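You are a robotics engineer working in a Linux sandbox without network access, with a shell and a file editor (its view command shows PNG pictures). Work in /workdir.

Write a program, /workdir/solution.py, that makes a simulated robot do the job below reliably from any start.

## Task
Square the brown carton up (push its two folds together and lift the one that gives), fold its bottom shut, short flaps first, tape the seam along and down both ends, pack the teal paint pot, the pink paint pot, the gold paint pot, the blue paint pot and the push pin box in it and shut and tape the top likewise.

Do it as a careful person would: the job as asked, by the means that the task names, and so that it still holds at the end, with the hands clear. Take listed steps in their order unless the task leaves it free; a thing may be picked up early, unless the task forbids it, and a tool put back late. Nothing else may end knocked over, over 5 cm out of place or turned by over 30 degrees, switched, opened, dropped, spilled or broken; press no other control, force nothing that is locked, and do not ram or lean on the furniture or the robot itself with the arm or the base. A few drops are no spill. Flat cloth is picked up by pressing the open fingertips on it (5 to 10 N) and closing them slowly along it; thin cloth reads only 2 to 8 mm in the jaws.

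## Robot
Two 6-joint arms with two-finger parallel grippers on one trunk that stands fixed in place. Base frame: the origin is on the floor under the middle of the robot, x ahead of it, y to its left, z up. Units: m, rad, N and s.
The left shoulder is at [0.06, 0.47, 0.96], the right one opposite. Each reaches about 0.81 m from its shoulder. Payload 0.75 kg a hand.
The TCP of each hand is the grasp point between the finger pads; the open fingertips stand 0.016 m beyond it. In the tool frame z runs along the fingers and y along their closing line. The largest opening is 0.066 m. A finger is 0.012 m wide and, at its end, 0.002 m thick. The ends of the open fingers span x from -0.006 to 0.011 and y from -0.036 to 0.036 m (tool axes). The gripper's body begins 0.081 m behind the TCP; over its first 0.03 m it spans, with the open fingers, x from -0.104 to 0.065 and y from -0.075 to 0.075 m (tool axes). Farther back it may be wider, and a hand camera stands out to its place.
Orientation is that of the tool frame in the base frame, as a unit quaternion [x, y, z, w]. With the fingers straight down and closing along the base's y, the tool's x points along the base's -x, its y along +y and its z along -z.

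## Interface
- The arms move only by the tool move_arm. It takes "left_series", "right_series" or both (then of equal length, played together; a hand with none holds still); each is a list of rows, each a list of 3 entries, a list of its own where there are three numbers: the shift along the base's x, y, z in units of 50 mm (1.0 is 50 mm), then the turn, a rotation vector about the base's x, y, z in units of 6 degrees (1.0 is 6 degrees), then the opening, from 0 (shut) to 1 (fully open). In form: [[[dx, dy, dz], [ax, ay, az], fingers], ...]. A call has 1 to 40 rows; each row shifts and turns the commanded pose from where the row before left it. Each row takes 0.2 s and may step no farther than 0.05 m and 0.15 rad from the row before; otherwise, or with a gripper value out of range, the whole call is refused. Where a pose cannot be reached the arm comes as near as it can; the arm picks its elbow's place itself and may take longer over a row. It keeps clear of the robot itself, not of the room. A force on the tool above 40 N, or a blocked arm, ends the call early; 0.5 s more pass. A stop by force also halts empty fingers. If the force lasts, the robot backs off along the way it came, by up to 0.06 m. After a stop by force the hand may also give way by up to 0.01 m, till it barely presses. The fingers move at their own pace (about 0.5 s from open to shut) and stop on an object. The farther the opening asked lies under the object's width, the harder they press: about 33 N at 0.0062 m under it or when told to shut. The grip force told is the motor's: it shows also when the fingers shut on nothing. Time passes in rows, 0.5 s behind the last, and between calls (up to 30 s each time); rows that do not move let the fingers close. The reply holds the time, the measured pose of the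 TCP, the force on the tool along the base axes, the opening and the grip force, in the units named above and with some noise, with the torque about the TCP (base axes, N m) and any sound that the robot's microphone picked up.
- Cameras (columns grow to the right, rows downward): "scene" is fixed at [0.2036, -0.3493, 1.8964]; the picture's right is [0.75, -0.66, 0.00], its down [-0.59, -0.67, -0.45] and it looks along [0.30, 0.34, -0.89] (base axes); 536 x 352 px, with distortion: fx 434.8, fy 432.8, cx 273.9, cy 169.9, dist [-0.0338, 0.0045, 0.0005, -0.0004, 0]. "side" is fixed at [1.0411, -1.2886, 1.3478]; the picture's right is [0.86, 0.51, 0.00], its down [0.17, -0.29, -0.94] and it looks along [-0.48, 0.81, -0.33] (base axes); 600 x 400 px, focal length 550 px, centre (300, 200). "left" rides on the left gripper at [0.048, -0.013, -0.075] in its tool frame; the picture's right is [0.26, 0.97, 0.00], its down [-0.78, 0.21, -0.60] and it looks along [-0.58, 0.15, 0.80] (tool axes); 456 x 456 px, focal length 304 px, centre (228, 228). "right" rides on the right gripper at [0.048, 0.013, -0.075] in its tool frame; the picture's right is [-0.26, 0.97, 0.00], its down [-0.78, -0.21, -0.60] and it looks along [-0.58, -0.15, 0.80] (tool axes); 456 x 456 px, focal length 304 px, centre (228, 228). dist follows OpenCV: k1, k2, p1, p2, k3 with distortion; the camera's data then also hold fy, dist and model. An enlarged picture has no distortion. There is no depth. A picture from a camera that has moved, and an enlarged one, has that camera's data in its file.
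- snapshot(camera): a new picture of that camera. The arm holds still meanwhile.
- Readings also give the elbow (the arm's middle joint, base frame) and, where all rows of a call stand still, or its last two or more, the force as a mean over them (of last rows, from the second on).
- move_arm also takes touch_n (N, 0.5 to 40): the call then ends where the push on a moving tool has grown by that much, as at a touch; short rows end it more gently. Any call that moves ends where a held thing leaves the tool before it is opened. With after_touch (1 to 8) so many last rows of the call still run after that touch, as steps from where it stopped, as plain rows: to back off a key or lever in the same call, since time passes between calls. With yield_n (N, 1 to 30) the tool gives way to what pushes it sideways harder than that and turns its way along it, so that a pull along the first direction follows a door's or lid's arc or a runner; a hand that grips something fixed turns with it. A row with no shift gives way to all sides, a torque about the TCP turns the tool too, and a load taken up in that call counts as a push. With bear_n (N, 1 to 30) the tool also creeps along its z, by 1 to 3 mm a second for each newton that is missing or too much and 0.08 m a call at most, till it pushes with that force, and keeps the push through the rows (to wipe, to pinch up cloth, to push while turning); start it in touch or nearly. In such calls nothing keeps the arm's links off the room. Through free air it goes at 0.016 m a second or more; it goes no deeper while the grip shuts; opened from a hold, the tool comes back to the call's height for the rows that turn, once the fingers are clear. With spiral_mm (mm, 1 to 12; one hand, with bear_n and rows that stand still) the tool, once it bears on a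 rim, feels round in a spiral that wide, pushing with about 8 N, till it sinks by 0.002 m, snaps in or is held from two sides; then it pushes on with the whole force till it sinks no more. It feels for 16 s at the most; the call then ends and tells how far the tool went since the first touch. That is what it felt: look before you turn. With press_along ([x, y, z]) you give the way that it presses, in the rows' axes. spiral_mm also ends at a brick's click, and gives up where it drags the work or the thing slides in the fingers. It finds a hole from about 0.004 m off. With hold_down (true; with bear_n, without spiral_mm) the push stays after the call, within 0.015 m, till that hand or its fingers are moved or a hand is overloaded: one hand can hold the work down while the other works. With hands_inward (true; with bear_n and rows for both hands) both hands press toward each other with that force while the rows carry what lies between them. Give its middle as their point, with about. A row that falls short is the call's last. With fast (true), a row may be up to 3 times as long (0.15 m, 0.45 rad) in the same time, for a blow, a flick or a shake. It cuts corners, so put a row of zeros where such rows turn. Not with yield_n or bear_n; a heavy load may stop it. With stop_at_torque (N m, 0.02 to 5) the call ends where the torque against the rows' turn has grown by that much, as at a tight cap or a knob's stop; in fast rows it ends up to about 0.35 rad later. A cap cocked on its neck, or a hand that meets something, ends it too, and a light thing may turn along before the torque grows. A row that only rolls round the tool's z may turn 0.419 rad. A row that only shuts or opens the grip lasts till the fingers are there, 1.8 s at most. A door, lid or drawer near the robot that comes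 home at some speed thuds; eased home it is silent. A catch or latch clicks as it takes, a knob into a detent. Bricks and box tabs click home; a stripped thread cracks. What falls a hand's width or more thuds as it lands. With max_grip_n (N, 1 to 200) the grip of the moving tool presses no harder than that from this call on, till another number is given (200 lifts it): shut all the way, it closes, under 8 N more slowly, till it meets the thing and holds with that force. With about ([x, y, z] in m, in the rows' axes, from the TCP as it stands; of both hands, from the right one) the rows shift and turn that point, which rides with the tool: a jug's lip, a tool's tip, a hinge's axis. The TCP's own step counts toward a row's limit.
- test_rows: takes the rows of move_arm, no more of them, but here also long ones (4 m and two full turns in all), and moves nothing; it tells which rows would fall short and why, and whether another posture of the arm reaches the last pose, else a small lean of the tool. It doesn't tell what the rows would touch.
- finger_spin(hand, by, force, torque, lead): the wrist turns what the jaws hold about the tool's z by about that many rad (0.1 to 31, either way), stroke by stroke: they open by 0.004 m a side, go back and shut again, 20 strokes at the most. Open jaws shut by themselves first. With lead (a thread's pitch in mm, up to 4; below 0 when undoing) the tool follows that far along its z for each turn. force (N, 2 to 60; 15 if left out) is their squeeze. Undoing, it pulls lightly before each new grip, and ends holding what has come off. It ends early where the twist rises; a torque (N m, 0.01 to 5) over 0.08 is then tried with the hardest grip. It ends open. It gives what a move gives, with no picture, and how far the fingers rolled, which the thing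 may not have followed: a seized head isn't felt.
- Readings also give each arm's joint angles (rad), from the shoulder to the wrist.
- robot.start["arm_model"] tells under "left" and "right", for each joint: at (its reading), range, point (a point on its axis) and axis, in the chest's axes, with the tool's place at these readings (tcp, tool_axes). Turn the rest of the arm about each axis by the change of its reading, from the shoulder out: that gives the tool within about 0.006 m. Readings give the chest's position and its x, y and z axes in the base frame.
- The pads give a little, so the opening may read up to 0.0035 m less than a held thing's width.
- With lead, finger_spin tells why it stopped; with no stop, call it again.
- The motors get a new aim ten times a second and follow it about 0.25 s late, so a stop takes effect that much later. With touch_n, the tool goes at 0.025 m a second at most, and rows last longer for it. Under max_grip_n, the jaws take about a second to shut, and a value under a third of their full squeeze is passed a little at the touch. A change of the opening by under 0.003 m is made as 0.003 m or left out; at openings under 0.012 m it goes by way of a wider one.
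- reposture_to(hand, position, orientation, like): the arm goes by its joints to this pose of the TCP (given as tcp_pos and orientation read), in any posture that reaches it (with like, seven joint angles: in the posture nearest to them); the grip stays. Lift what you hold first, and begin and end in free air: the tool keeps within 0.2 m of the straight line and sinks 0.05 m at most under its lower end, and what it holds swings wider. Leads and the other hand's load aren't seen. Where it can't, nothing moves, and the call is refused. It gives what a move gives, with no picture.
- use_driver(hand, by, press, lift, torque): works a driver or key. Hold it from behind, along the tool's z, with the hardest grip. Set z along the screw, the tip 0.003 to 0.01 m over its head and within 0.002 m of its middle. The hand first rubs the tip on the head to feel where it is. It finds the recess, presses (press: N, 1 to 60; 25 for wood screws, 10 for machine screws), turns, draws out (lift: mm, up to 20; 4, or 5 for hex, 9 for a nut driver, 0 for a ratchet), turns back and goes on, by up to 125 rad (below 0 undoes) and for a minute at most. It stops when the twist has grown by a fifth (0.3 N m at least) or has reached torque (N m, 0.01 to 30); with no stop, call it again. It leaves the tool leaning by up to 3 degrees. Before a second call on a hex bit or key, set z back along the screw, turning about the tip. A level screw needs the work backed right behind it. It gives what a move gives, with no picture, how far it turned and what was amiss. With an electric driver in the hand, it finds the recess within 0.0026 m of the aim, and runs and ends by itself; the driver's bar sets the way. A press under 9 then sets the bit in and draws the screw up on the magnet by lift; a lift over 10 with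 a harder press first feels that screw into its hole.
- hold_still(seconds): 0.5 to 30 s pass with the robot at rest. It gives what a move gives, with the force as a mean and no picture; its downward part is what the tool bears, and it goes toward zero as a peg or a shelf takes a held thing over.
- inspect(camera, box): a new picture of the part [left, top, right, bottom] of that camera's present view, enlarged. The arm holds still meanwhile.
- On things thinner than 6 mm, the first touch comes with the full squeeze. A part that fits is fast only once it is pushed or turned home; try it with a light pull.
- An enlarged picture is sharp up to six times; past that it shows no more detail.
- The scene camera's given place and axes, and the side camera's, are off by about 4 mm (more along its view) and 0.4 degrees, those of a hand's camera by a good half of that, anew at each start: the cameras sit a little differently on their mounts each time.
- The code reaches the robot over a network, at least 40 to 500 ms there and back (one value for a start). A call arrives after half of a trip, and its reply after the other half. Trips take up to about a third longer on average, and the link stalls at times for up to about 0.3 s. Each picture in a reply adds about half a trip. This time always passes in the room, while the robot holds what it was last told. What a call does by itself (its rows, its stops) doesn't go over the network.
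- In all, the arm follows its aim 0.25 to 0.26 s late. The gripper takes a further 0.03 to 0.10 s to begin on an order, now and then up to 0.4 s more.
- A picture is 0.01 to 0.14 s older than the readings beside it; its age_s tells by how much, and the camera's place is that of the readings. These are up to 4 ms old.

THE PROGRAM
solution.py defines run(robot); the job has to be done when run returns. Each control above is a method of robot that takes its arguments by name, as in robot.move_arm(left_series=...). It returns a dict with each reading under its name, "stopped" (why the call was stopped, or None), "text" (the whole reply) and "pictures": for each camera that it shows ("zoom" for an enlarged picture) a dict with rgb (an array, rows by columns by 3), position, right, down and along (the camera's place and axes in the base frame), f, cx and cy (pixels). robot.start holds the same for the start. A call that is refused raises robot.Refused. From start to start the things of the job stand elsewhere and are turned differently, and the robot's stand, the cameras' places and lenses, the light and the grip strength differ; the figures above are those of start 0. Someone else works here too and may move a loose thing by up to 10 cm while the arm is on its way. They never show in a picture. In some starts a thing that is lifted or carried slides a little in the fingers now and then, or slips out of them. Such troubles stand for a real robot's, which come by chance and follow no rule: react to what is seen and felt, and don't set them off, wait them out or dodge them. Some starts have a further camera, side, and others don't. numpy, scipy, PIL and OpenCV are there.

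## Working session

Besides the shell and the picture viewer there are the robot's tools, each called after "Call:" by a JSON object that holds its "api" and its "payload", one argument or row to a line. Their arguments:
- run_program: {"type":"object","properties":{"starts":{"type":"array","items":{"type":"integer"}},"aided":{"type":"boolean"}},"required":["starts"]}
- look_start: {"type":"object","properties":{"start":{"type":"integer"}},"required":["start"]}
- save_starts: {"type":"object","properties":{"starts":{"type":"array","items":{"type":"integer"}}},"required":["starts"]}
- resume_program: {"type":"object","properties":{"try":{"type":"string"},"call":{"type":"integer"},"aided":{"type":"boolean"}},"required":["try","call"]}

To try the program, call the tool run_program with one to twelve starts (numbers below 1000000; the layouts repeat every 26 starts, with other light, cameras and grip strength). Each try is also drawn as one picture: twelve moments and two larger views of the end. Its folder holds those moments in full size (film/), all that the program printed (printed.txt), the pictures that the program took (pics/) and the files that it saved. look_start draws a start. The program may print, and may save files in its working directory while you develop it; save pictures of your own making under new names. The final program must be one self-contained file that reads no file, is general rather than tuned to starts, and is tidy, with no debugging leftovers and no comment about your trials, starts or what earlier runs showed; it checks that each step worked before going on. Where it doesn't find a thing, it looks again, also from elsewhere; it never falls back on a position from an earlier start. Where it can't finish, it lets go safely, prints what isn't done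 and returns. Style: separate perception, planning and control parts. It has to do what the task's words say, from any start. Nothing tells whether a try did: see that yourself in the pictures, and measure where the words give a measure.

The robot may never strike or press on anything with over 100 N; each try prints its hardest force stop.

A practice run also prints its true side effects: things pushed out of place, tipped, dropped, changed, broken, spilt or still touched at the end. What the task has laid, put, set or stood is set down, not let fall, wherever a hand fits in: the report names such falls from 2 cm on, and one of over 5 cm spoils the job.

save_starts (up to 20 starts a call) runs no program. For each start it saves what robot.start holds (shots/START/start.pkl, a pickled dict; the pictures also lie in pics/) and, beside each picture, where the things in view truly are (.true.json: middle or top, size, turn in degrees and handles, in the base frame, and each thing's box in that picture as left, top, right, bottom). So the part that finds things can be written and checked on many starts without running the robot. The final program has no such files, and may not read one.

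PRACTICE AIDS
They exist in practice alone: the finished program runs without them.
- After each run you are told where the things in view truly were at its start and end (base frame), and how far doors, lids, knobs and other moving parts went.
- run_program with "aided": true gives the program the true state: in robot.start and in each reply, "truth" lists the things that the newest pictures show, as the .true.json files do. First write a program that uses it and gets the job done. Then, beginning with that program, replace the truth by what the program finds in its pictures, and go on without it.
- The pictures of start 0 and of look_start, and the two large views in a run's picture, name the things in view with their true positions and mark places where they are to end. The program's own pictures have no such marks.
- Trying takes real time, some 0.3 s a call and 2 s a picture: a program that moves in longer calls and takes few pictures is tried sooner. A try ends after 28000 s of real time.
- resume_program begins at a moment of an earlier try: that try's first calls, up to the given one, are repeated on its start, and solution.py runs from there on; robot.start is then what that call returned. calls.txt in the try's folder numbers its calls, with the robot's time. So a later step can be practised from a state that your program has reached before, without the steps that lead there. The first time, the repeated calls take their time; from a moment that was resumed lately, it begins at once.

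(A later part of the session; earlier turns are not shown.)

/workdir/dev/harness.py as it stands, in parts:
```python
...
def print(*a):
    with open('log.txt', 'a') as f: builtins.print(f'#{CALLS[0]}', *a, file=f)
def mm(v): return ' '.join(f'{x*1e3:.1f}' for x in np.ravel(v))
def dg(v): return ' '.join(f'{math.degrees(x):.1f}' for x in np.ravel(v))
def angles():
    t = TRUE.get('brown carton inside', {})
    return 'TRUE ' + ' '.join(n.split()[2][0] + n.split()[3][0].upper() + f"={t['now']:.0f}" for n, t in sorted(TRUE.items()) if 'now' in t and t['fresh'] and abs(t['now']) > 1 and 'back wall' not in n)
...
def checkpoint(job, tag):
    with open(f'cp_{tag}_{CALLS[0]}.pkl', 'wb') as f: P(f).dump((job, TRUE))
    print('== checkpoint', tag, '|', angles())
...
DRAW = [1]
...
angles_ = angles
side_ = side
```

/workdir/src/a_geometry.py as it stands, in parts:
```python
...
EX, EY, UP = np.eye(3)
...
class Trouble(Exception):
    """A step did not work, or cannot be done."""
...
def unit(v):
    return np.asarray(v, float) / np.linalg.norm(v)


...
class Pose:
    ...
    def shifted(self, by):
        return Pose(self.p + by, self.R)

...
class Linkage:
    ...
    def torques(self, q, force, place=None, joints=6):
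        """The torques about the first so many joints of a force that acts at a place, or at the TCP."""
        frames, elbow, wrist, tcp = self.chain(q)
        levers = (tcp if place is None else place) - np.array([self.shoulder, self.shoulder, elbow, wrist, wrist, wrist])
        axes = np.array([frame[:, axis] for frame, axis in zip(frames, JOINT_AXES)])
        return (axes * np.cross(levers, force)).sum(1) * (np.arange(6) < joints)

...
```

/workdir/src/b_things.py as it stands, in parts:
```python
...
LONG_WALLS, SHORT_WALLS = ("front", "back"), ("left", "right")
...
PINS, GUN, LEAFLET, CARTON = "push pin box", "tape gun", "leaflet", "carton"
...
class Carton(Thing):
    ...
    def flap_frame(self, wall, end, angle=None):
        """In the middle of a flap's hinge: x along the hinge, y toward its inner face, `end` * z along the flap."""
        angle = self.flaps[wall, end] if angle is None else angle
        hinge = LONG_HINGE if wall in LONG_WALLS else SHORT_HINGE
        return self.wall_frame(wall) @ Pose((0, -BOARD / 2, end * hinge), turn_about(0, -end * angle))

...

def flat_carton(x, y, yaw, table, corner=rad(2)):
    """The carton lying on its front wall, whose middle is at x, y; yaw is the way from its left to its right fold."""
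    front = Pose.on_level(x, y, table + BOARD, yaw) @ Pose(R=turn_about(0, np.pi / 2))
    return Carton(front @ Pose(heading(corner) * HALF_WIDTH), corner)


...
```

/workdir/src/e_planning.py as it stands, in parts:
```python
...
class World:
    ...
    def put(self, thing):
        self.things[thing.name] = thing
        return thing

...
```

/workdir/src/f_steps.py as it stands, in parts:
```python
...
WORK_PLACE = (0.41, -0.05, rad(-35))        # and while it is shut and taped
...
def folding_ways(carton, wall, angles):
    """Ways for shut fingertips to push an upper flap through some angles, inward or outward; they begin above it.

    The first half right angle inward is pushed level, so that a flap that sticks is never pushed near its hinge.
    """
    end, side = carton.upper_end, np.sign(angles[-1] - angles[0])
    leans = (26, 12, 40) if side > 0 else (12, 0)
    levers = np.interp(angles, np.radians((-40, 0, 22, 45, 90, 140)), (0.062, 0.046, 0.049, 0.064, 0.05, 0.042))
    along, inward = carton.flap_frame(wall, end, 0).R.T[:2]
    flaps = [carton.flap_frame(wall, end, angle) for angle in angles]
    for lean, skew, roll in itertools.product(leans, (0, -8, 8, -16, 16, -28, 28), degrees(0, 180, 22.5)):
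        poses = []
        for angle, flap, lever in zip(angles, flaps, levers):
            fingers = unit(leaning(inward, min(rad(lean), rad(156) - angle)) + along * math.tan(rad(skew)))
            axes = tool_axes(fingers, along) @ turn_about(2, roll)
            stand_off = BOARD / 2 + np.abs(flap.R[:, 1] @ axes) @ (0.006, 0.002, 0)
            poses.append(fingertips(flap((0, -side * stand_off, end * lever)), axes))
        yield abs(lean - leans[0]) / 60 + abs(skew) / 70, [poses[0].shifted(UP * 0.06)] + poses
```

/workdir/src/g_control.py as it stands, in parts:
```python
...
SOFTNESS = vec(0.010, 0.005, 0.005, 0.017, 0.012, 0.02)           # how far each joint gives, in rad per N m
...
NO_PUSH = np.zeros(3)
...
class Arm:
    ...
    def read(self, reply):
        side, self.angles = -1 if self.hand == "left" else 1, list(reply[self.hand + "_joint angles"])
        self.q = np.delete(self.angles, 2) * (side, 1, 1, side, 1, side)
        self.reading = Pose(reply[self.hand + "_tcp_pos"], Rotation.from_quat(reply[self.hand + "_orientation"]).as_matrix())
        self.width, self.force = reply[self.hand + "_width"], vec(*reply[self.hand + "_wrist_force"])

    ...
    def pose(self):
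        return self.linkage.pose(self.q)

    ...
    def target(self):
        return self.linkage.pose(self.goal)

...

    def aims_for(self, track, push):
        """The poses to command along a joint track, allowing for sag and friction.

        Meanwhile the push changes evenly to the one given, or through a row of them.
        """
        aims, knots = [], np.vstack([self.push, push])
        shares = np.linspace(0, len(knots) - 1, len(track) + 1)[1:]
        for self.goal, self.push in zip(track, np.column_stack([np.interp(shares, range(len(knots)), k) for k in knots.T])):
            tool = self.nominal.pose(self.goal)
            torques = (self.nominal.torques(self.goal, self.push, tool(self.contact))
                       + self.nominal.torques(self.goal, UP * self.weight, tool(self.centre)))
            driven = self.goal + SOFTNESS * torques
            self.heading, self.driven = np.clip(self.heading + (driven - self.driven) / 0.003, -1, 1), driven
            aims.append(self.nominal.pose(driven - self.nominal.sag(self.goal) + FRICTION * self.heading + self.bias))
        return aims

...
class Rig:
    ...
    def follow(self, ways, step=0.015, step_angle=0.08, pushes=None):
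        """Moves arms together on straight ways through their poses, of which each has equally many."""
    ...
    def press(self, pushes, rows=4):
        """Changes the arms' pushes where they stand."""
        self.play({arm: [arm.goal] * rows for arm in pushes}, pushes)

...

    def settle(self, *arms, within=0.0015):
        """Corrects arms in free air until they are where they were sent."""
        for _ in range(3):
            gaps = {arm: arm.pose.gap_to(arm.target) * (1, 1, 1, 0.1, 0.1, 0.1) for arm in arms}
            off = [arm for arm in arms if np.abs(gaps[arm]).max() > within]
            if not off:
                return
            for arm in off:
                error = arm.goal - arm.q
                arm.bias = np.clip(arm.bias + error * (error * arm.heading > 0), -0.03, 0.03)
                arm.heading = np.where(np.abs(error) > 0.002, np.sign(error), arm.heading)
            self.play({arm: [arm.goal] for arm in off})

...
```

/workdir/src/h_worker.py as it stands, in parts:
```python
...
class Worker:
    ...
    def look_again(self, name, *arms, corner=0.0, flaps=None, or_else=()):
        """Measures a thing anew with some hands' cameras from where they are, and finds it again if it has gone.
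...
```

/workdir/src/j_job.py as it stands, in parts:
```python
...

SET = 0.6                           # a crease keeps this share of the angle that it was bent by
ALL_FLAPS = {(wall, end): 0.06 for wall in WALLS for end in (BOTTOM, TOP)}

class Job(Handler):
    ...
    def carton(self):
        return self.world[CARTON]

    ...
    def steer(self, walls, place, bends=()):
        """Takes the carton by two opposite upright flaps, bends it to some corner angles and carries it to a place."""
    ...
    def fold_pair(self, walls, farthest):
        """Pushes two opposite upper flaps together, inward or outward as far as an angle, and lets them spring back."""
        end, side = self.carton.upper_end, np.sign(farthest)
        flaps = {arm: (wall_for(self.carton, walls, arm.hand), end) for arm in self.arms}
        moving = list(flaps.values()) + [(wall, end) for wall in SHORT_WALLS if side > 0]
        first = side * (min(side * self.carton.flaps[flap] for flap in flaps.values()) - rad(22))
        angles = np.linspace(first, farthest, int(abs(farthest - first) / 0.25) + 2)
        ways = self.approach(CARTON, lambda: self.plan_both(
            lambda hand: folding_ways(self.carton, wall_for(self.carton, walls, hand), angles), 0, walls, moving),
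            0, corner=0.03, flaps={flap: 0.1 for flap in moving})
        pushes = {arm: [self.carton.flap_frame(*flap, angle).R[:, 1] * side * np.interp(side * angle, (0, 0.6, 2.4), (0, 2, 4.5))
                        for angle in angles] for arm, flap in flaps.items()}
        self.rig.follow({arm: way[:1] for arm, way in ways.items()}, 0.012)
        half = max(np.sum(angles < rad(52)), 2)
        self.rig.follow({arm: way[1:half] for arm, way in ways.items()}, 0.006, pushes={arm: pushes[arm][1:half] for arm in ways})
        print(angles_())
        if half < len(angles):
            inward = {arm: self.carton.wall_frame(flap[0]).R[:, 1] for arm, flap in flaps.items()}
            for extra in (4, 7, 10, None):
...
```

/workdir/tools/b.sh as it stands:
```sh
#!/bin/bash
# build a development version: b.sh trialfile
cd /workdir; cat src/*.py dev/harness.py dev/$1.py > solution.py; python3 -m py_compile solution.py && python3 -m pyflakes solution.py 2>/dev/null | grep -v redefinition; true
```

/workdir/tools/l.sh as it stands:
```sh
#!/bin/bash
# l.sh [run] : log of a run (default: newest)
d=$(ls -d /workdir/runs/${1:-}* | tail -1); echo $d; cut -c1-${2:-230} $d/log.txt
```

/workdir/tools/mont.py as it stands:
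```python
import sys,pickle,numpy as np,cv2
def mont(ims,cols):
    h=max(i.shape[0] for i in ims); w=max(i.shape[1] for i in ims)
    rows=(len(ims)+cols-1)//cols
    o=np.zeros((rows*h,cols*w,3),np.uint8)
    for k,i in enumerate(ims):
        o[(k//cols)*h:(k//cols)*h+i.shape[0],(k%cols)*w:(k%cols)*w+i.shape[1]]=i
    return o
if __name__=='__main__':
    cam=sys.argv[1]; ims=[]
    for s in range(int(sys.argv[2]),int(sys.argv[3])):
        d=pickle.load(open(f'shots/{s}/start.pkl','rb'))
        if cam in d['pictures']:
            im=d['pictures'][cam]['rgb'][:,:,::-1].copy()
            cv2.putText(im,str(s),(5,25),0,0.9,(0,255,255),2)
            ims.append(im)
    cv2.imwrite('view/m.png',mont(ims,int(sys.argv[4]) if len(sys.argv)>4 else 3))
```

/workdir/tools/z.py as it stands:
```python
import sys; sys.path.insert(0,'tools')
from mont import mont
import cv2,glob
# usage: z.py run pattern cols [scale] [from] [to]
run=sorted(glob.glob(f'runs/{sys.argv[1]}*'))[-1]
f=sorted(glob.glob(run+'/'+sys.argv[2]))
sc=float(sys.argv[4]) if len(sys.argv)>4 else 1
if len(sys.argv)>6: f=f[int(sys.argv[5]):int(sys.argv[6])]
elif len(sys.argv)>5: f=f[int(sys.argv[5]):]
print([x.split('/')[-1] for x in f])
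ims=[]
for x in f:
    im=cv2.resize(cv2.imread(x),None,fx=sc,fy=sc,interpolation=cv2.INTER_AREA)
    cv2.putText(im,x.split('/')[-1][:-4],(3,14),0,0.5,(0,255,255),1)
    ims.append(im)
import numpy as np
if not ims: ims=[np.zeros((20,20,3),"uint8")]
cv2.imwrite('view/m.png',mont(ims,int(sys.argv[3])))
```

Call:
{"api": "resume_program", "payload": {
  "try": "086_start4",
  "call": 137,
  "aided": true
}}

```text
start 4: the program ran to its end; ended at 401 s after 27 calls; force stops 0; side effects: kit carton left bottom is still touched; kit carton right bottom is still touched; picture: runs/088_start4/film.png
truly, at the start (base frame, m): brown carton middle [0.463, 0.092, 0.742], turned -93.0 degrees; teal paint pot middle [0.59, 0.215, 0.76], turned -79.0 degrees; brown carton inside top [0.421, 0.095, 0.818], turned -93.0 degrees; pink paint pot middle [0.61, 0.322, 0.76], turned -102.0 degrees; gold paint pot middle [0.499, -0.312, 0.76], turned -84.0 degrees; blue paint pot middle [0.743, -0.344, 0.76], turned -105.0 degrees; push pin box middle [0.463, 0.29, 0.757], turned -90.0 degrees; brown carton left bottom flap middle [0.382, 0.127, 0.748], turned to 0.0 degrees (shut 90.0, open 0.0); brown carton back bottom flap middle [0.369, -0.053, 0.751], turned to 0.0 degrees (shut 90.0, open 0.0); brown carton front bottom flap middle [0.377, 0.097, 0.742], turned to 0.0 degrees (shut 90.0, open 0.0); brown carton left wall middle [0.464, 0.123, 0.748], turned to 2.0 degrees (shut 90.0, open 0.0); brown carton back wall middle [0.455, -0.057, 0.751], turned to 178.0 degrees (shut 90.0, open 0.0); brown carton left top flap middle [0.547, 0.118, 0.748], turned to 0.0 degrees (shut 90.0, open 0.0); brown carton front top flap middle [0.549, 0.088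, 0.742], turned to 0.0 degrees (shut 90.0, open 0.0); brown carton back top flap middle [0.542, -0.062, 0.751], turned to 0.0 degrees (shut 90.0, open 0.0)
truly, at the end (base frame, m): brown carton middle [0.345, -0.063, 0.864], turned -56.0 degrees; teal paint pot middle [0.331, 0.354, 0.76], turned -79.0 degrees; brown carton inside top [0.409, -0.02, 0.906], turned -56.0 degrees; pink paint pot middle [0.61, 0.322, 0.76], turned -102.0 degrees; gold paint pot middle [0.499, -0.312, 0.76], turned -84.0 degrees; blue paint pot middle [0.743, -0.344, 0.76], turned -105.0 degrees; push pin box middle [0.454, 0.403, 0.757], turned -55.0 degrees; brown carton left bottom flap middle [0.364, 0.032, 0.943], turned to 23.1 degrees (shut 90.0, open 0.0); brown carton right bottom flap middle [0.472, -0.109, 0.939], turned to 37.0 degrees (shut 90.0, open 0.0); brown carton back bottom flap middle [0.499, -0.017, 0.95], turned to -11.4 degrees (shut 90.0, open 0.0); brown carton left wall middle [0.36, 0.047, 0.864], turned to 71.4 degrees (shut 90.0, open 0.0); brown carton right wall middle [0.479, -0.131, 0.864], turned to 71.4 degrees (shut 90.0, open 0.0); brown carton front bottom flap middle [0.342, -0.065, 0.95], turned to -5.4 degrees (shut 90.0, open 0.0); brown carton back wall middle [0.493, -0.021, 0.864], turned to 108.6 degrees (shut 90.0, open 0.0); brown carton left top flap middle [0.36, 0.047, 0.782], turned to -1.2 degrees (shut 90.0, open 0.0); brown carton right top flap middle [0.478, -0.131, 0.782], turned to 0.1 degrees (shut 90.0, open 0.0)
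truly, parts that move: brown carton left bottom flap turns from 90 (shut) to 0 (open) degrees: 0 at the start, -1 to 23.1 on the way, 23.1 at the end; brown carton back bottom flap turns from 90 (shut) to 0 (open) degrees: 0 at the start, -11.4 to 0 on the way, -11.4 at the end; brown carton front bottom flap turns from 90 (shut) to 0 (open) degrees: 0 at the start, -5.4 to 0.3 on the way, -5.4 at the end; brown carton left wall turns from 90 (shut) to 0 (open) degrees: 2 at the start, 2 to 90.4 on the way, 71.4 at the end; brown carton back wall turns from 90 (shut) to 0 (open) degrees: 178 at the start, 89.6 to 178 on the way, 108.6 at the end; brown carton left top flap turns from 90 (shut) to 0 (open) degrees: 0 at the start, -1.2 to 0 on the way, -1.2 at the end; brown carton front top flap turns from 90 (shut) to 0 (open) degrees: 0 at the start, 0 to 0.7 on the way, 0.7 at the end; brown carton back top flap turns from 90 (shut) to 0 (open) degrees: 0 at the start, 0 to 1.2 on the way, 0.9 at the end
```

```bash
cd /workdir; tools/l.sh "" 250; python3 tools/z.py 088 'pics/*zoom.png' 3 .75 -6
```

```text
/workdir/runs/088_start4
#143    measure share 0.93 of 495 EST corner 89.9 bT=2 bB=-6 lT=-2 rT=1 rB=2 front 340.1 -59.6 863.8 yaw -58.2 | TRUE bB=-7 lT=-1 lW=90 rW=90 front ([0.339, -0.063, 0.864], -58.0, 90)
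#147 left z [ 0.43 -0.14 -0.89] y [ 0.59 -0.7   0.4 ]
#147 right z [-0.44  0.   -0.9 ] y [-0.83  0.38  0.41]
#149 -15.2 l tip -129.3 -3.6 91.7 lag 0.4 -1.6 0.5 | r tip 128.6 1.7 93.6 lag 1.5 -1.0 1.8 | TRUE bB=-7 lT=-1 lW=90 rW=90 [0.339, -0.063, 0.864] -58.0
#150 -8.3 l tip -121.9 -2.8 91.3 lag 1.1 -0.8 0.2 | r tip 122.3 1.4 93.0 lag 1.8 -1.3 1.5 | TRUE bB=-7 lT=-1 lW=90 rW=90 [0.339, -0.063, 0.864] -58.0
#151 -1.5 l tip -116.2 -3.1 89.8 lag 0.9 -1.0 -1.0 | r tip 116.0 1.3 92.1 lag 1.4 -1.4 1.1 | TRUE bB=-7 lT=-1 lW=90 rW=90 [0.339, -0.063, 0.864] -58.0
#152 5.3 l tip -111.1 -2.9 90.3 lag 0.1 -0.9 -0.1 | r tip 112.3 1.7 92.4 lag 3.7 -1.0 1.9 | TRUE bB=-7 lB=2 lT=-1 lW=88 rB=1 rW=88 [0.34, -0.063, 0.864] -58.0
#155 12.2 l tip -106.1 -3.8 90.0 lag -1.1 -1.8 -0.8 | r tip 111.5 2.8 93.0 lag 9.0 0.0 2.3 | TRUE bB=-7 bT=1 lB=6 lT=-1 lW=86 rB=5 rW=86 [0.34, -0.063, 0.864] -58.0
#156 19.0 l tip -99.9 -3.2 90.0 lag -1.1 -1.2 -1.1 | r tip 111.2 4.0 94.5 lag 14.8 1.1 3.6 | TRUE bB=-7 bT=1 lB=8 lT=-1 lW=79 rB=8 rW=79 [0.339, -0.058, 0.865] -58.0
#159 25.8 l tip -93.4 -2.7 89.0 lag -2.5 -0.6 -3.1 | r tip 110.5 7.0 93.9 lag 21.8 3.9 2.1 | TRUE bB=-7 lB=11 lT=-1 lW=76 rB=13 rW=76 [0.341, -0.056, 0.864] -58.0
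#160 32.7 l tip -85.7 -2.1 91.1 lag -2.7 -0.0 -1.9 | r tip 103.4 5.9 94.0 lag 22.4 2.8 1.4 | TRUE bB=-7 bT=1 fB=-2 lB=13 lT=-1 lW=73 rB=23 rW=73 [0.342, -0.058, 0.864] -57.0
#161 39.5 l tip -76.7 -2.0 91.6 lag -2.5 0.1 0.2 | r tip 100.1 8.1 95.1 lag 27.5 4.9 4.1 | TRUE bB=-8 bT=1 fB=-3 lB=16 lT=-1 lW=71 rB=30 rW=71 [0.345, -0.06, 0.864] -57.0
#162 46.3 l tip -67.5 -0.5 90.1 lag -1.9 1.5 0.3 | r tip 94.8 9.2 94.5 lag 30.8 6.0 5.1 | TRUE bB=-11 fB=-5 lB=23 lT=-1 lW=71 rB=37 rW=71 [0.345, -0.063, 0.864] -56.0
#164 end, cpu 4.7 TRUE bB=-11 fB=-5 lB=23 lT=-1 lW=71 rB=37 rW=71
['192_zoom.png', '193_zoom.png', '197_zoom.png', '198_zoom.png', '203_zoom.png', '204_zoom.png']
```

View /workdir/view/m.png

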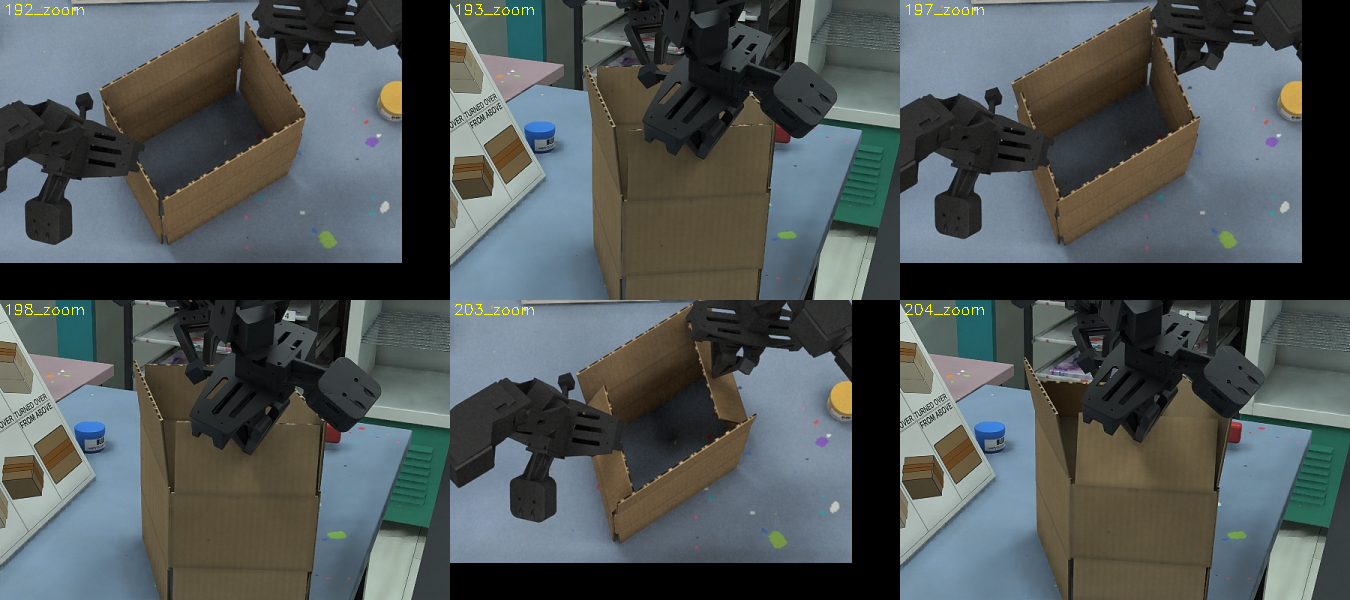

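```bash
cd /workdir; python3 - <<'EOF'
s=open('src/f_steps.py').read()
s=s.replace('''they begin above it.

    The first half right angle inward is pushed level, so that a flap that sticks is never pushed near its hinge.
    """''','''they begin above it."""''')
s=s.replace("levers = np.interp(angles, np.radians((-40, 0, 22, 45, 90, 140)), (0.062, 0.046, 0.049, 0.064, 0.05, 0.042))","levers = np.interp(angles, np.radians((0, 45, 90, 140)), (0.063, 0.06, 0.052, 0.042))")
s+='''

def folding_pushes(carton, wall, angles):
    """The ways to push on a flap at each angle: across it, and toward its hinge too, which keeps the carton down."""
    end, side = carton.upper_end, np.sign(angles[-1] - angles[0])
    return [carton.flap_frame(wall, end, angle).R @ (0, side, -0.6 * end * max(math.cos(angle), 0)) for angle in angles]
'''
open('src/f_steps.py','w').write(s)

s=open('src/g_control.py').read()
s=s.replace('''        """The poses to command along a joint track, allowing for sag and friction.

        Meanwhile the push changes evenly to the one given, or through a row of them.
        """
        aims, knots = [], np.vstack([self.push, push])
        shares = np.linspace(0, len(knots) - 1, len(track) + 1)[1:]
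        for self.goal, self.push in zip(track, np.column_stack([np.interp(shares, range(len(knots)), k) for k in knots.T])):''','''        """The poses to command along a joint track while the push changes evenly, allowing for sag and friction."""
        aims = []
        for self.goal, self.push in zip(track, np.linspace(self.push, push, len(track) + 1)[1:]):''')
s=s.replace('''    def aims_for(self''','''    def missing(self, way):
        """How far the tool trails its goal along a way, and the force that would make up for that."""
        lag = (self.target.p - self.pose.p) @ unit(way)
        return lag, lag / (SOFTNESS @ self.nominal.torques(self.goal, unit(way)) ** 2)

    def aims_for(self''')
s=s.replace('''    def settle(self''','''    def drive(self, poses, ways, most):
        """Moves arms to poses against a resistance, pushing along some ways as hard as it takes. Gives the worst lag."""
        forces = {arm: np.linalg.norm(arm.push) for arm in poses}
        self.follow({arm: [pose] for arm, pose in poses.items()}, 0.006, pushes={arm: unit(ways[arm]) * forces[arm] for arm in poses})
        for _ in range(4):
            lacks = {arm: arm.missing(ways[arm]) for arm in poses}
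            worst = max(abs(lag) for lag, _ in lacks.values())
            changed = {arm: np.clip(forces[arm] + 0.8 * lack, 0, most) for arm, (_, lack) in lacks.items()}
            if worst < 0.0035 or all(abs(changed[arm] - forces[arm]) < 0.5 for arm in poses):
                break
            forces = changed
            self.press({arm: unit(ways[arm]) * forces[arm] for arm in poses}, 3)
        return worst

    def settle(self''')
open('src/g_control.py','w').write(s)

s=open('src/j_job.py').read()
i=s.index('        pushes = {arm: [self.carton.flap_frame(*flap')
s=s[:i]+'''        pushes = {arm: folding_pushes(self.carton, flap[0], angles) for arm, flap in flaps.items()}
        self.rig.follow({arm: way[:1] for arm, way in ways.items()}, 0.012)
        for i in range(1, len(angles)):
            lag = self.rig.drive({arm: way[i] for arm, way in ways.items()}, {arm: pushes[arm][i] for arm in ways}, 11)
            print(dg(angles[i]), mm(lag), [round(np.linalg.norm(a.push), 1) for a in ways], angles_(), TRUE.get("brown carton", {}).get("centre"))
            if lag > 0.02:
                raise Trouble("the flaps jam")
        side_(self, self.carton.pose.p + UP * .05, .2)
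        self.rig.press({arm: NO_PUSH for arm in ways})
        back = {arm: way[::-1][:len(way) * 2 // 3] for arm, way in ways.items()}
        self.rig.follow({arm: way + [way[-1].shifted(UP * 0.07)] for arm, way in back.items()})
        self.world.put(self.carton.changed(flaps={flap: sprung_back(farthest) for flap in flaps.values()}))
        self.look_again(CARTON, *self.arms, corner=0.03, flaps={flap: 0.25 for flap in moving})
'''
s=s.replace('''SET = 0.6                           # a crease keeps this share of the angle that it was bent by
''','')
s=s.replace("/ 0.25) + 2)\n        ways","/ 0.21) + 2)\n        ways")
open('src/j_job.py','w').write(s)
s=open('src/b_things.py').read()
s=s.replace('''def flat_carton(''','''def sprung_back(angle):
    """The angle that a crease keeps after it was bent so far."""
    return math.copysign(0.65 * max(abs(angle) - rad(11), 0), angle)


def flat_carton(''')
open('src/b_things.py','w').write(s)
EOF
cat > dev/t6.py <<'EOF'
RESUME=('086_start4','square')
def trial(job):
    DRAW[0]=1
    job.fold_pair(SHORT_WALLS,rad(142)); checkpoint(job,'short')
    job.steer(LONG_WALLS,WORK_PLACE); checkpoint(job,'steered')
    job.fold_pair(LONG_WALLS,rad(90)); checkpoint(job,'long')
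EOF
tools/b.sh t6
```

```text
(no output)
```

Call:
{"api": "resume_program", "payload": {
  "try": "086_start4",
  "call": 137,
  "aided": true
}}

```text
start 4: the program ran to its end; ended at 500 s after 80 calls; force stops 0; side effects: kit carton back bottom is still touched; kit carton front bottom is still touched; picture: runs/089_start4/film.png
truly, at the start (base frame, m): brown carton middle [0.463, 0.092, 0.742], turned -93.0 degrees; teal paint pot middle [0.59, 0.215, 0.76], turned -79.0 degrees; brown carton inside top [0.421, 0.095, 0.818], turned -93.0 degrees; pink paint pot middle [0.61, 0.322, 0.76], turned -102.0 degrees; gold paint pot middle [0.499, -0.312, 0.76], turned -84.0 degrees; blue paint pot middle [0.743, -0.344, 0.76], turned -105.0 degrees; push pin box middle [0.463, 0.29, 0.757], turned -90.0 degrees; brown carton left bottom flap middle [0.382, 0.127, 0.748], turned to 0.0 degrees (shut 90.0, open 0.0); brown carton back bottom flap middle [0.369, -0.053, 0.751], turned to 0.0 degrees (shut 90.0, open 0.0); brown carton front bottom flap middle [0.377, 0.097, 0.742], turned to 0.0 degrees (shut 90.0, open 0.0); brown carton left wall middle [0.464, 0.123, 0.748], turned to 2.0 degrees (shut 90.0, open 0.0); brown carton back wall middle [0.455, -0.057, 0.751], turned to 178.0 degrees (shut 90.0, open 0.0); brown carton left top flap middle [0.547, 0.118, 0.748], turned to 0.0 degrees (shut 90.0, open 0.0); brown carton front top flap middle [0.549, 0.088, 0.742], turned to 0.0 degrees (shut 90.0, open 0.0); brown carton back top flap middle [0.542, -0.062, 0.751], turned to 0.0 degrees (shut 90.0, open 0.0)
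truly, at the end (base frame, m): brown carton middle [0.387, -0.081, 0.864], turned -44.0 degrees; teal paint pot middle [0.331, 0.354, 0.76], turned -79.0 degrees; brown carton inside top [0.44, -0.026, 0.906], turned -44.0 degrees; pink paint pot middle [0.61, 0.322, 0.76], turned -102.0 degrees; gold paint pot middle [0.499, -0.312, 0.76], turned -84.0 degrees; blue paint pot middle [0.743, -0.344, 0.76], turned -105.0 degrees; push pin box middle [0.454, 0.403, 0.757], turned -55.0 degrees; brown carton front bottom flap middle [0.392, -0.075, 0.949], turned to 12.2 degrees (shut 90.0, open 0.0); brown carton back bottom flap middle [0.492, 0.025, 0.95], turned to 6.7 degrees (shut 90.0, open 0.0); brown carton back wall middle [0.495, 0.028, 0.864], turned to 90.3 degrees (shut 90.0, open 0.0); brown carton right bottom flap middle [0.49, -0.075, 0.915], turned to 79.4 degrees (shut 90.0, open 0.0); brown carton left bottom flap middle [0.391, 0.022, 0.916], turned to 78.4 degrees (shut 90.0, open 0.0); brown carton right wall middle [0.517, -0.101, 0.864], turned to 89.7 degrees (shut 90.0, open 0.0); brown carton left wall middle [0.364, 0.049, 0.864], turned to 89.7 degrees (shut 90.0, open 0.0); brown carton back top flap middle [0.493, 0.026, 0.778], turned to 4.3 degrees (shut 90.0, open 0.0); brown carton front top flap middle [0.386, -0.082, 0.778], turned to -1.4 degrees (shut 90.0, open 0.0)
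truly, parts that move: brown carton left bottom flap turns from 90 (shut) to 0 (open) degrees: 0 at the start, -1 to 136.4 on the way, 78.4 at the end; brown carton back bottom flap turns from 90 (shut) to 0 (open) degrees: 0 at the start, -7.4 to 20.7 on the way, 6.7 at the end; brown carton front bottom flap turns from 90 (shut) to 0 (open) degrees: 0 at the start, -3.5 to 21.6 on the way, 12.2 at the end; brown carton left wall turns from 90 (shut) to 0 (open) degrees: 2 at the start, 2 to 90.4 on the way, 89.7 at the end; brown carton back wall turns from 90 (shut) to 0 (open) degrees: 178 at the start, 89.6 to 178 on the way, 90.3 at the end; brown carton left top flap turns from 90 (shut) to 0 (open) degrees: 0 at the start, -1.2 to 0 on the way, -1.2 at the end; brown carton front top flap turns from 90 (shut) to 0 (open) degrees: 0 at the start, -7.8 to 1 on the way, -1.4 at the end; brown carton back top flap turns from 90 (shut) to 0 (open) degrees: 0 at the start, 0 to 13.3 on the way, 4.3 at the end
```

```bash
cd /workdir; tools/l.sh "" 200 | sed 's/np.float64//g'
```

```text
/workdir/runs/089_start4
#143    measure share 0.95 of 502 EST corner 89.9 bT=2 bB=-6 lT=-2 lB=-2 rT=1 front 339.6 -58.2 863.8 yaw -58.8 | TRUE bB=-7 lT=-1 lW=90 rW=90 front ([0.339, -0.063, 0.864], -58.0, 90)
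#147 -9.9 0.4 [(0.0), (0.0)] TRUE bB=-7 lT=-1 lW=90 rW=90 [0.339, -0.063, 0.864]
#148 1.8 3.0 [(0.0), (0.0)] TRUE bB=-7 lT=-1 lW=88 rW=88 [0.339, -0.063, 0.864]
#151 13.5 1.8 [(1.0), (4.7)] TRUE bB=-7 lB=9 lT=-1 lW=85 rB=13 rW=85 [0.338, -0.062, 0.864]
#152 25.2 2.8 [(1.0), (4.7)] TRUE bB=-7 lB=21 lT=-1 lW=84 rB=21 rW=84 [0.337, -0.059, 0.864]
#153 36.9 1.4 [(1.0), (4.7)] TRUE bB=-7 lB=33 lT=-1 lW=84 rB=34 rW=84 [0.337, -0.059, 0.864]
#154 48.6 0.6 [(1.0), (4.7)] TRUE bB=-7 fB=-2 lB=44 lT=-1 lW=84 rB=48 rW=84 [0.337, -0.059, 0.864]
#156 60.2 2.7 [(2.6), (4.8)] TRUE bB=-7 fB=-3 lB=56 lT=-1 lW=85 rB=62 rW=85 [0.337, -0.061, 0.864]
#158 71.9 2.8 [(4.7), (4.6)] TRUE bB=-7 fB=-3 lB=68 lT=-1 lW=86 rB=76 rW=86 [0.337, -0.062, 0.864]
#162 83.6 1.4 [(3.3), (3.4)] TRUE bB=-7 fB=-2 lB=84 lT=-1 lW=87 rB=86 rW=87 [0.338, -0.062, 0.864]
#163 95.3 0.7 [(3.3), (3.4)] TRUE bB=-7 fB=-2 lB=93 lT=-1 lW=87 rB=95 rW=87 [0.338, -0.062, 0.864]
#164 107.0 1.6 [(3.3), (3.4)] TRUE bB=-7 fB=-2 lB=106 lT=-1 lW=87 rB=104 rW=87 [0.338, -0.062, 0.864]
#165 118.6 1.1 [(3.3), (3.4)] TRUE bB=-7 fB=-2 lB=120 lT=-1 lW=87 rB=117 rW=87 [0.338, -0.062, 0.864]
#167 130.3 3.4 [(4.8), (4.7)] TRUE bB=-7 fB=-2 lB=125 lT=-1 lW=88 rB=126 rW=88 [0.337, -0.061, 0.864]
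#168 142.0 2.8 [(4.8), (4.7)] TRUE bB=-7 fB=-2 lB=136 lT=-1 lW=87 rB=138 rW=87 [0.336, -0.06, 0.864]
#174    measure share 0.89 of 428 EST corner 88.2 bT=2 bB=-6 lT=-2 lB=76 rT=1 rB=77 front 337.3 -54.9 863.8 yaw -59.9 | TRUE bB=-7 fB=-2 lB=78 lT=-1 lW=87 rB=79 rW=87 front ([0.337, -0.06, 0.864], -59
#174 == checkpoint short | TRUE bB=-7 fB=-2 lB=78 lT=-1 lW=87 rB=79 rW=87
#179    measure share 0.86 of 480 EST corner 87.2 bB=-6 lB=76 rB=78 front 336.7 -55.8 863.8 yaw -59.2 | TRUE bB=-7 fB=-2 lB=78 lW=87 rB=79 rW=87 front ([0.337, -0.06, 0.864], -59.0, 90)
#191    measure share 0.83 of 464 EST corner 87.1 bB=-4 fT=1 fB=1 lB=76 rB=78 front 365.0 -110.7 863.8 yaw -35.0 | TRUE bB=-6 lB=78 lW=87 rB=79 rW=87 front ([0.366, -0.115, 0.864], -35.0, 90)
#191 == checkpoint steered | TRUE bB=-6 lB=78 lW=87 rB=79 rW=87
#196    measure share 0.95 of 475 EST corner 87.2 bB=-6 fT=1 lB=76 rB=78 front 365.5 -110.6 863.8 yaw -35.3 | TRUE bB=-6 lB=78 lW=87 rB=79 rW=87 front ([0.366, -0.115, 0.864], -35.0, 90)
#199 -14.8 2.3 [(0.0), (0.0)] TRUE bB=-6 lB=78 lW=87 rB=79 rW=87 [0.366, -0.115, 0.864]
#200 -3.2 1.5 [(0.0), (0.0)] TRUE bB=-6 lB=78 lW=87 rB=79 rW=87 [0.364, -0.118, 0.864]
#203 8.5 1.6 [(3.3), (0.0)] TRUE bB=5 fB=6 lB=78 lW=88 rB=79 rW=88 [0.367, -0.114, 0.864]
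#205 20.1 2.1 [(4.5), (0.1)] TRUE bB=15 bT=2 fB=14 lB=79 lW=90 rB=79 rW=90 [0.369, -0.111, 0.864]
#208 31.8 1.7 [(9.9), (5.3)] TRUE bB=16 bT=8 fB=16 fT=-3 lB=80 lW=90 rB=80 rW=90 [0.374, -0.105, 0.864]
#213 43.4 4.8 [(10.9), (0.2)] TRUE bB=19 bT=8 fB=20 fT=-1 lB=82 lW=90 rB=82 rW=90 [0.374, -0.096, 0.866]
#214 55.1 3.2 [(10.9), (0.2)] TRUE bB=21 bT=13 fB=22 fT=-3 lB=82 lW=90 rB=82 rW=90 [0.378, -0.092, 0.864]
#215     move_arm [] stopped in row 3 (left hand): the arm was blocked; the commanded pose is now the measured one
#217 Traceback (most recent call last):
  File "solution.py", line 1736, in run
    try: trial(job)
         ~~~~~^^^^^
  File "solution.py", line 1746, in trial
    job.fold_pair(LONG_WALLS,rad(90)); checkpoint(job,'long')
    ~~~~~~~~~~~~~^^^^^^^^^^^^^^^^^^^^
  File "solution.py", line 1646, in fold_pair
    lag = self.rig.drive({arm: way[i] for arm, way in ways.items()}, {arm: pushes[arm][i] for arm in ways}, 11)
  File "solution.py", line 1217, in drive
    self.follow({arm: [pose] for arm, pose in poses.items()}, 0.006, pushes={arm: unit(ways[arm]) * forces[arm] for arm in poses})
    ~~~~~~~~~~~^^^^^^^^^^^^^^^^^^^^^^^^^^^^^^^^^^^^^^^^^^^^^^^^^^^^^^^^^^^^^^^^^^^^^^^^^^^^^^^^^^^^^^^^^^^^^^^^^^^^^^^^^^^^^^^^^^^
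  File "solution.py", line 1192, in follow
    self.play(tracks, pushes)
    ~~~~~~~~~^^^^^^^^^^^^^^^^
  File "solution.py", line 1177, in play
    raise Blocked(reply["stopped"] or short[0])
<run_path>.Blocked: stopped in row 3 (left hand): the arm was blocked; the commanded pose is now the measured one

#217 end, cpu 7.5 TRUE bB=7 bT=4 fB=12 fT=-1 lB=78 lW=90 rB=79 rW=90
```

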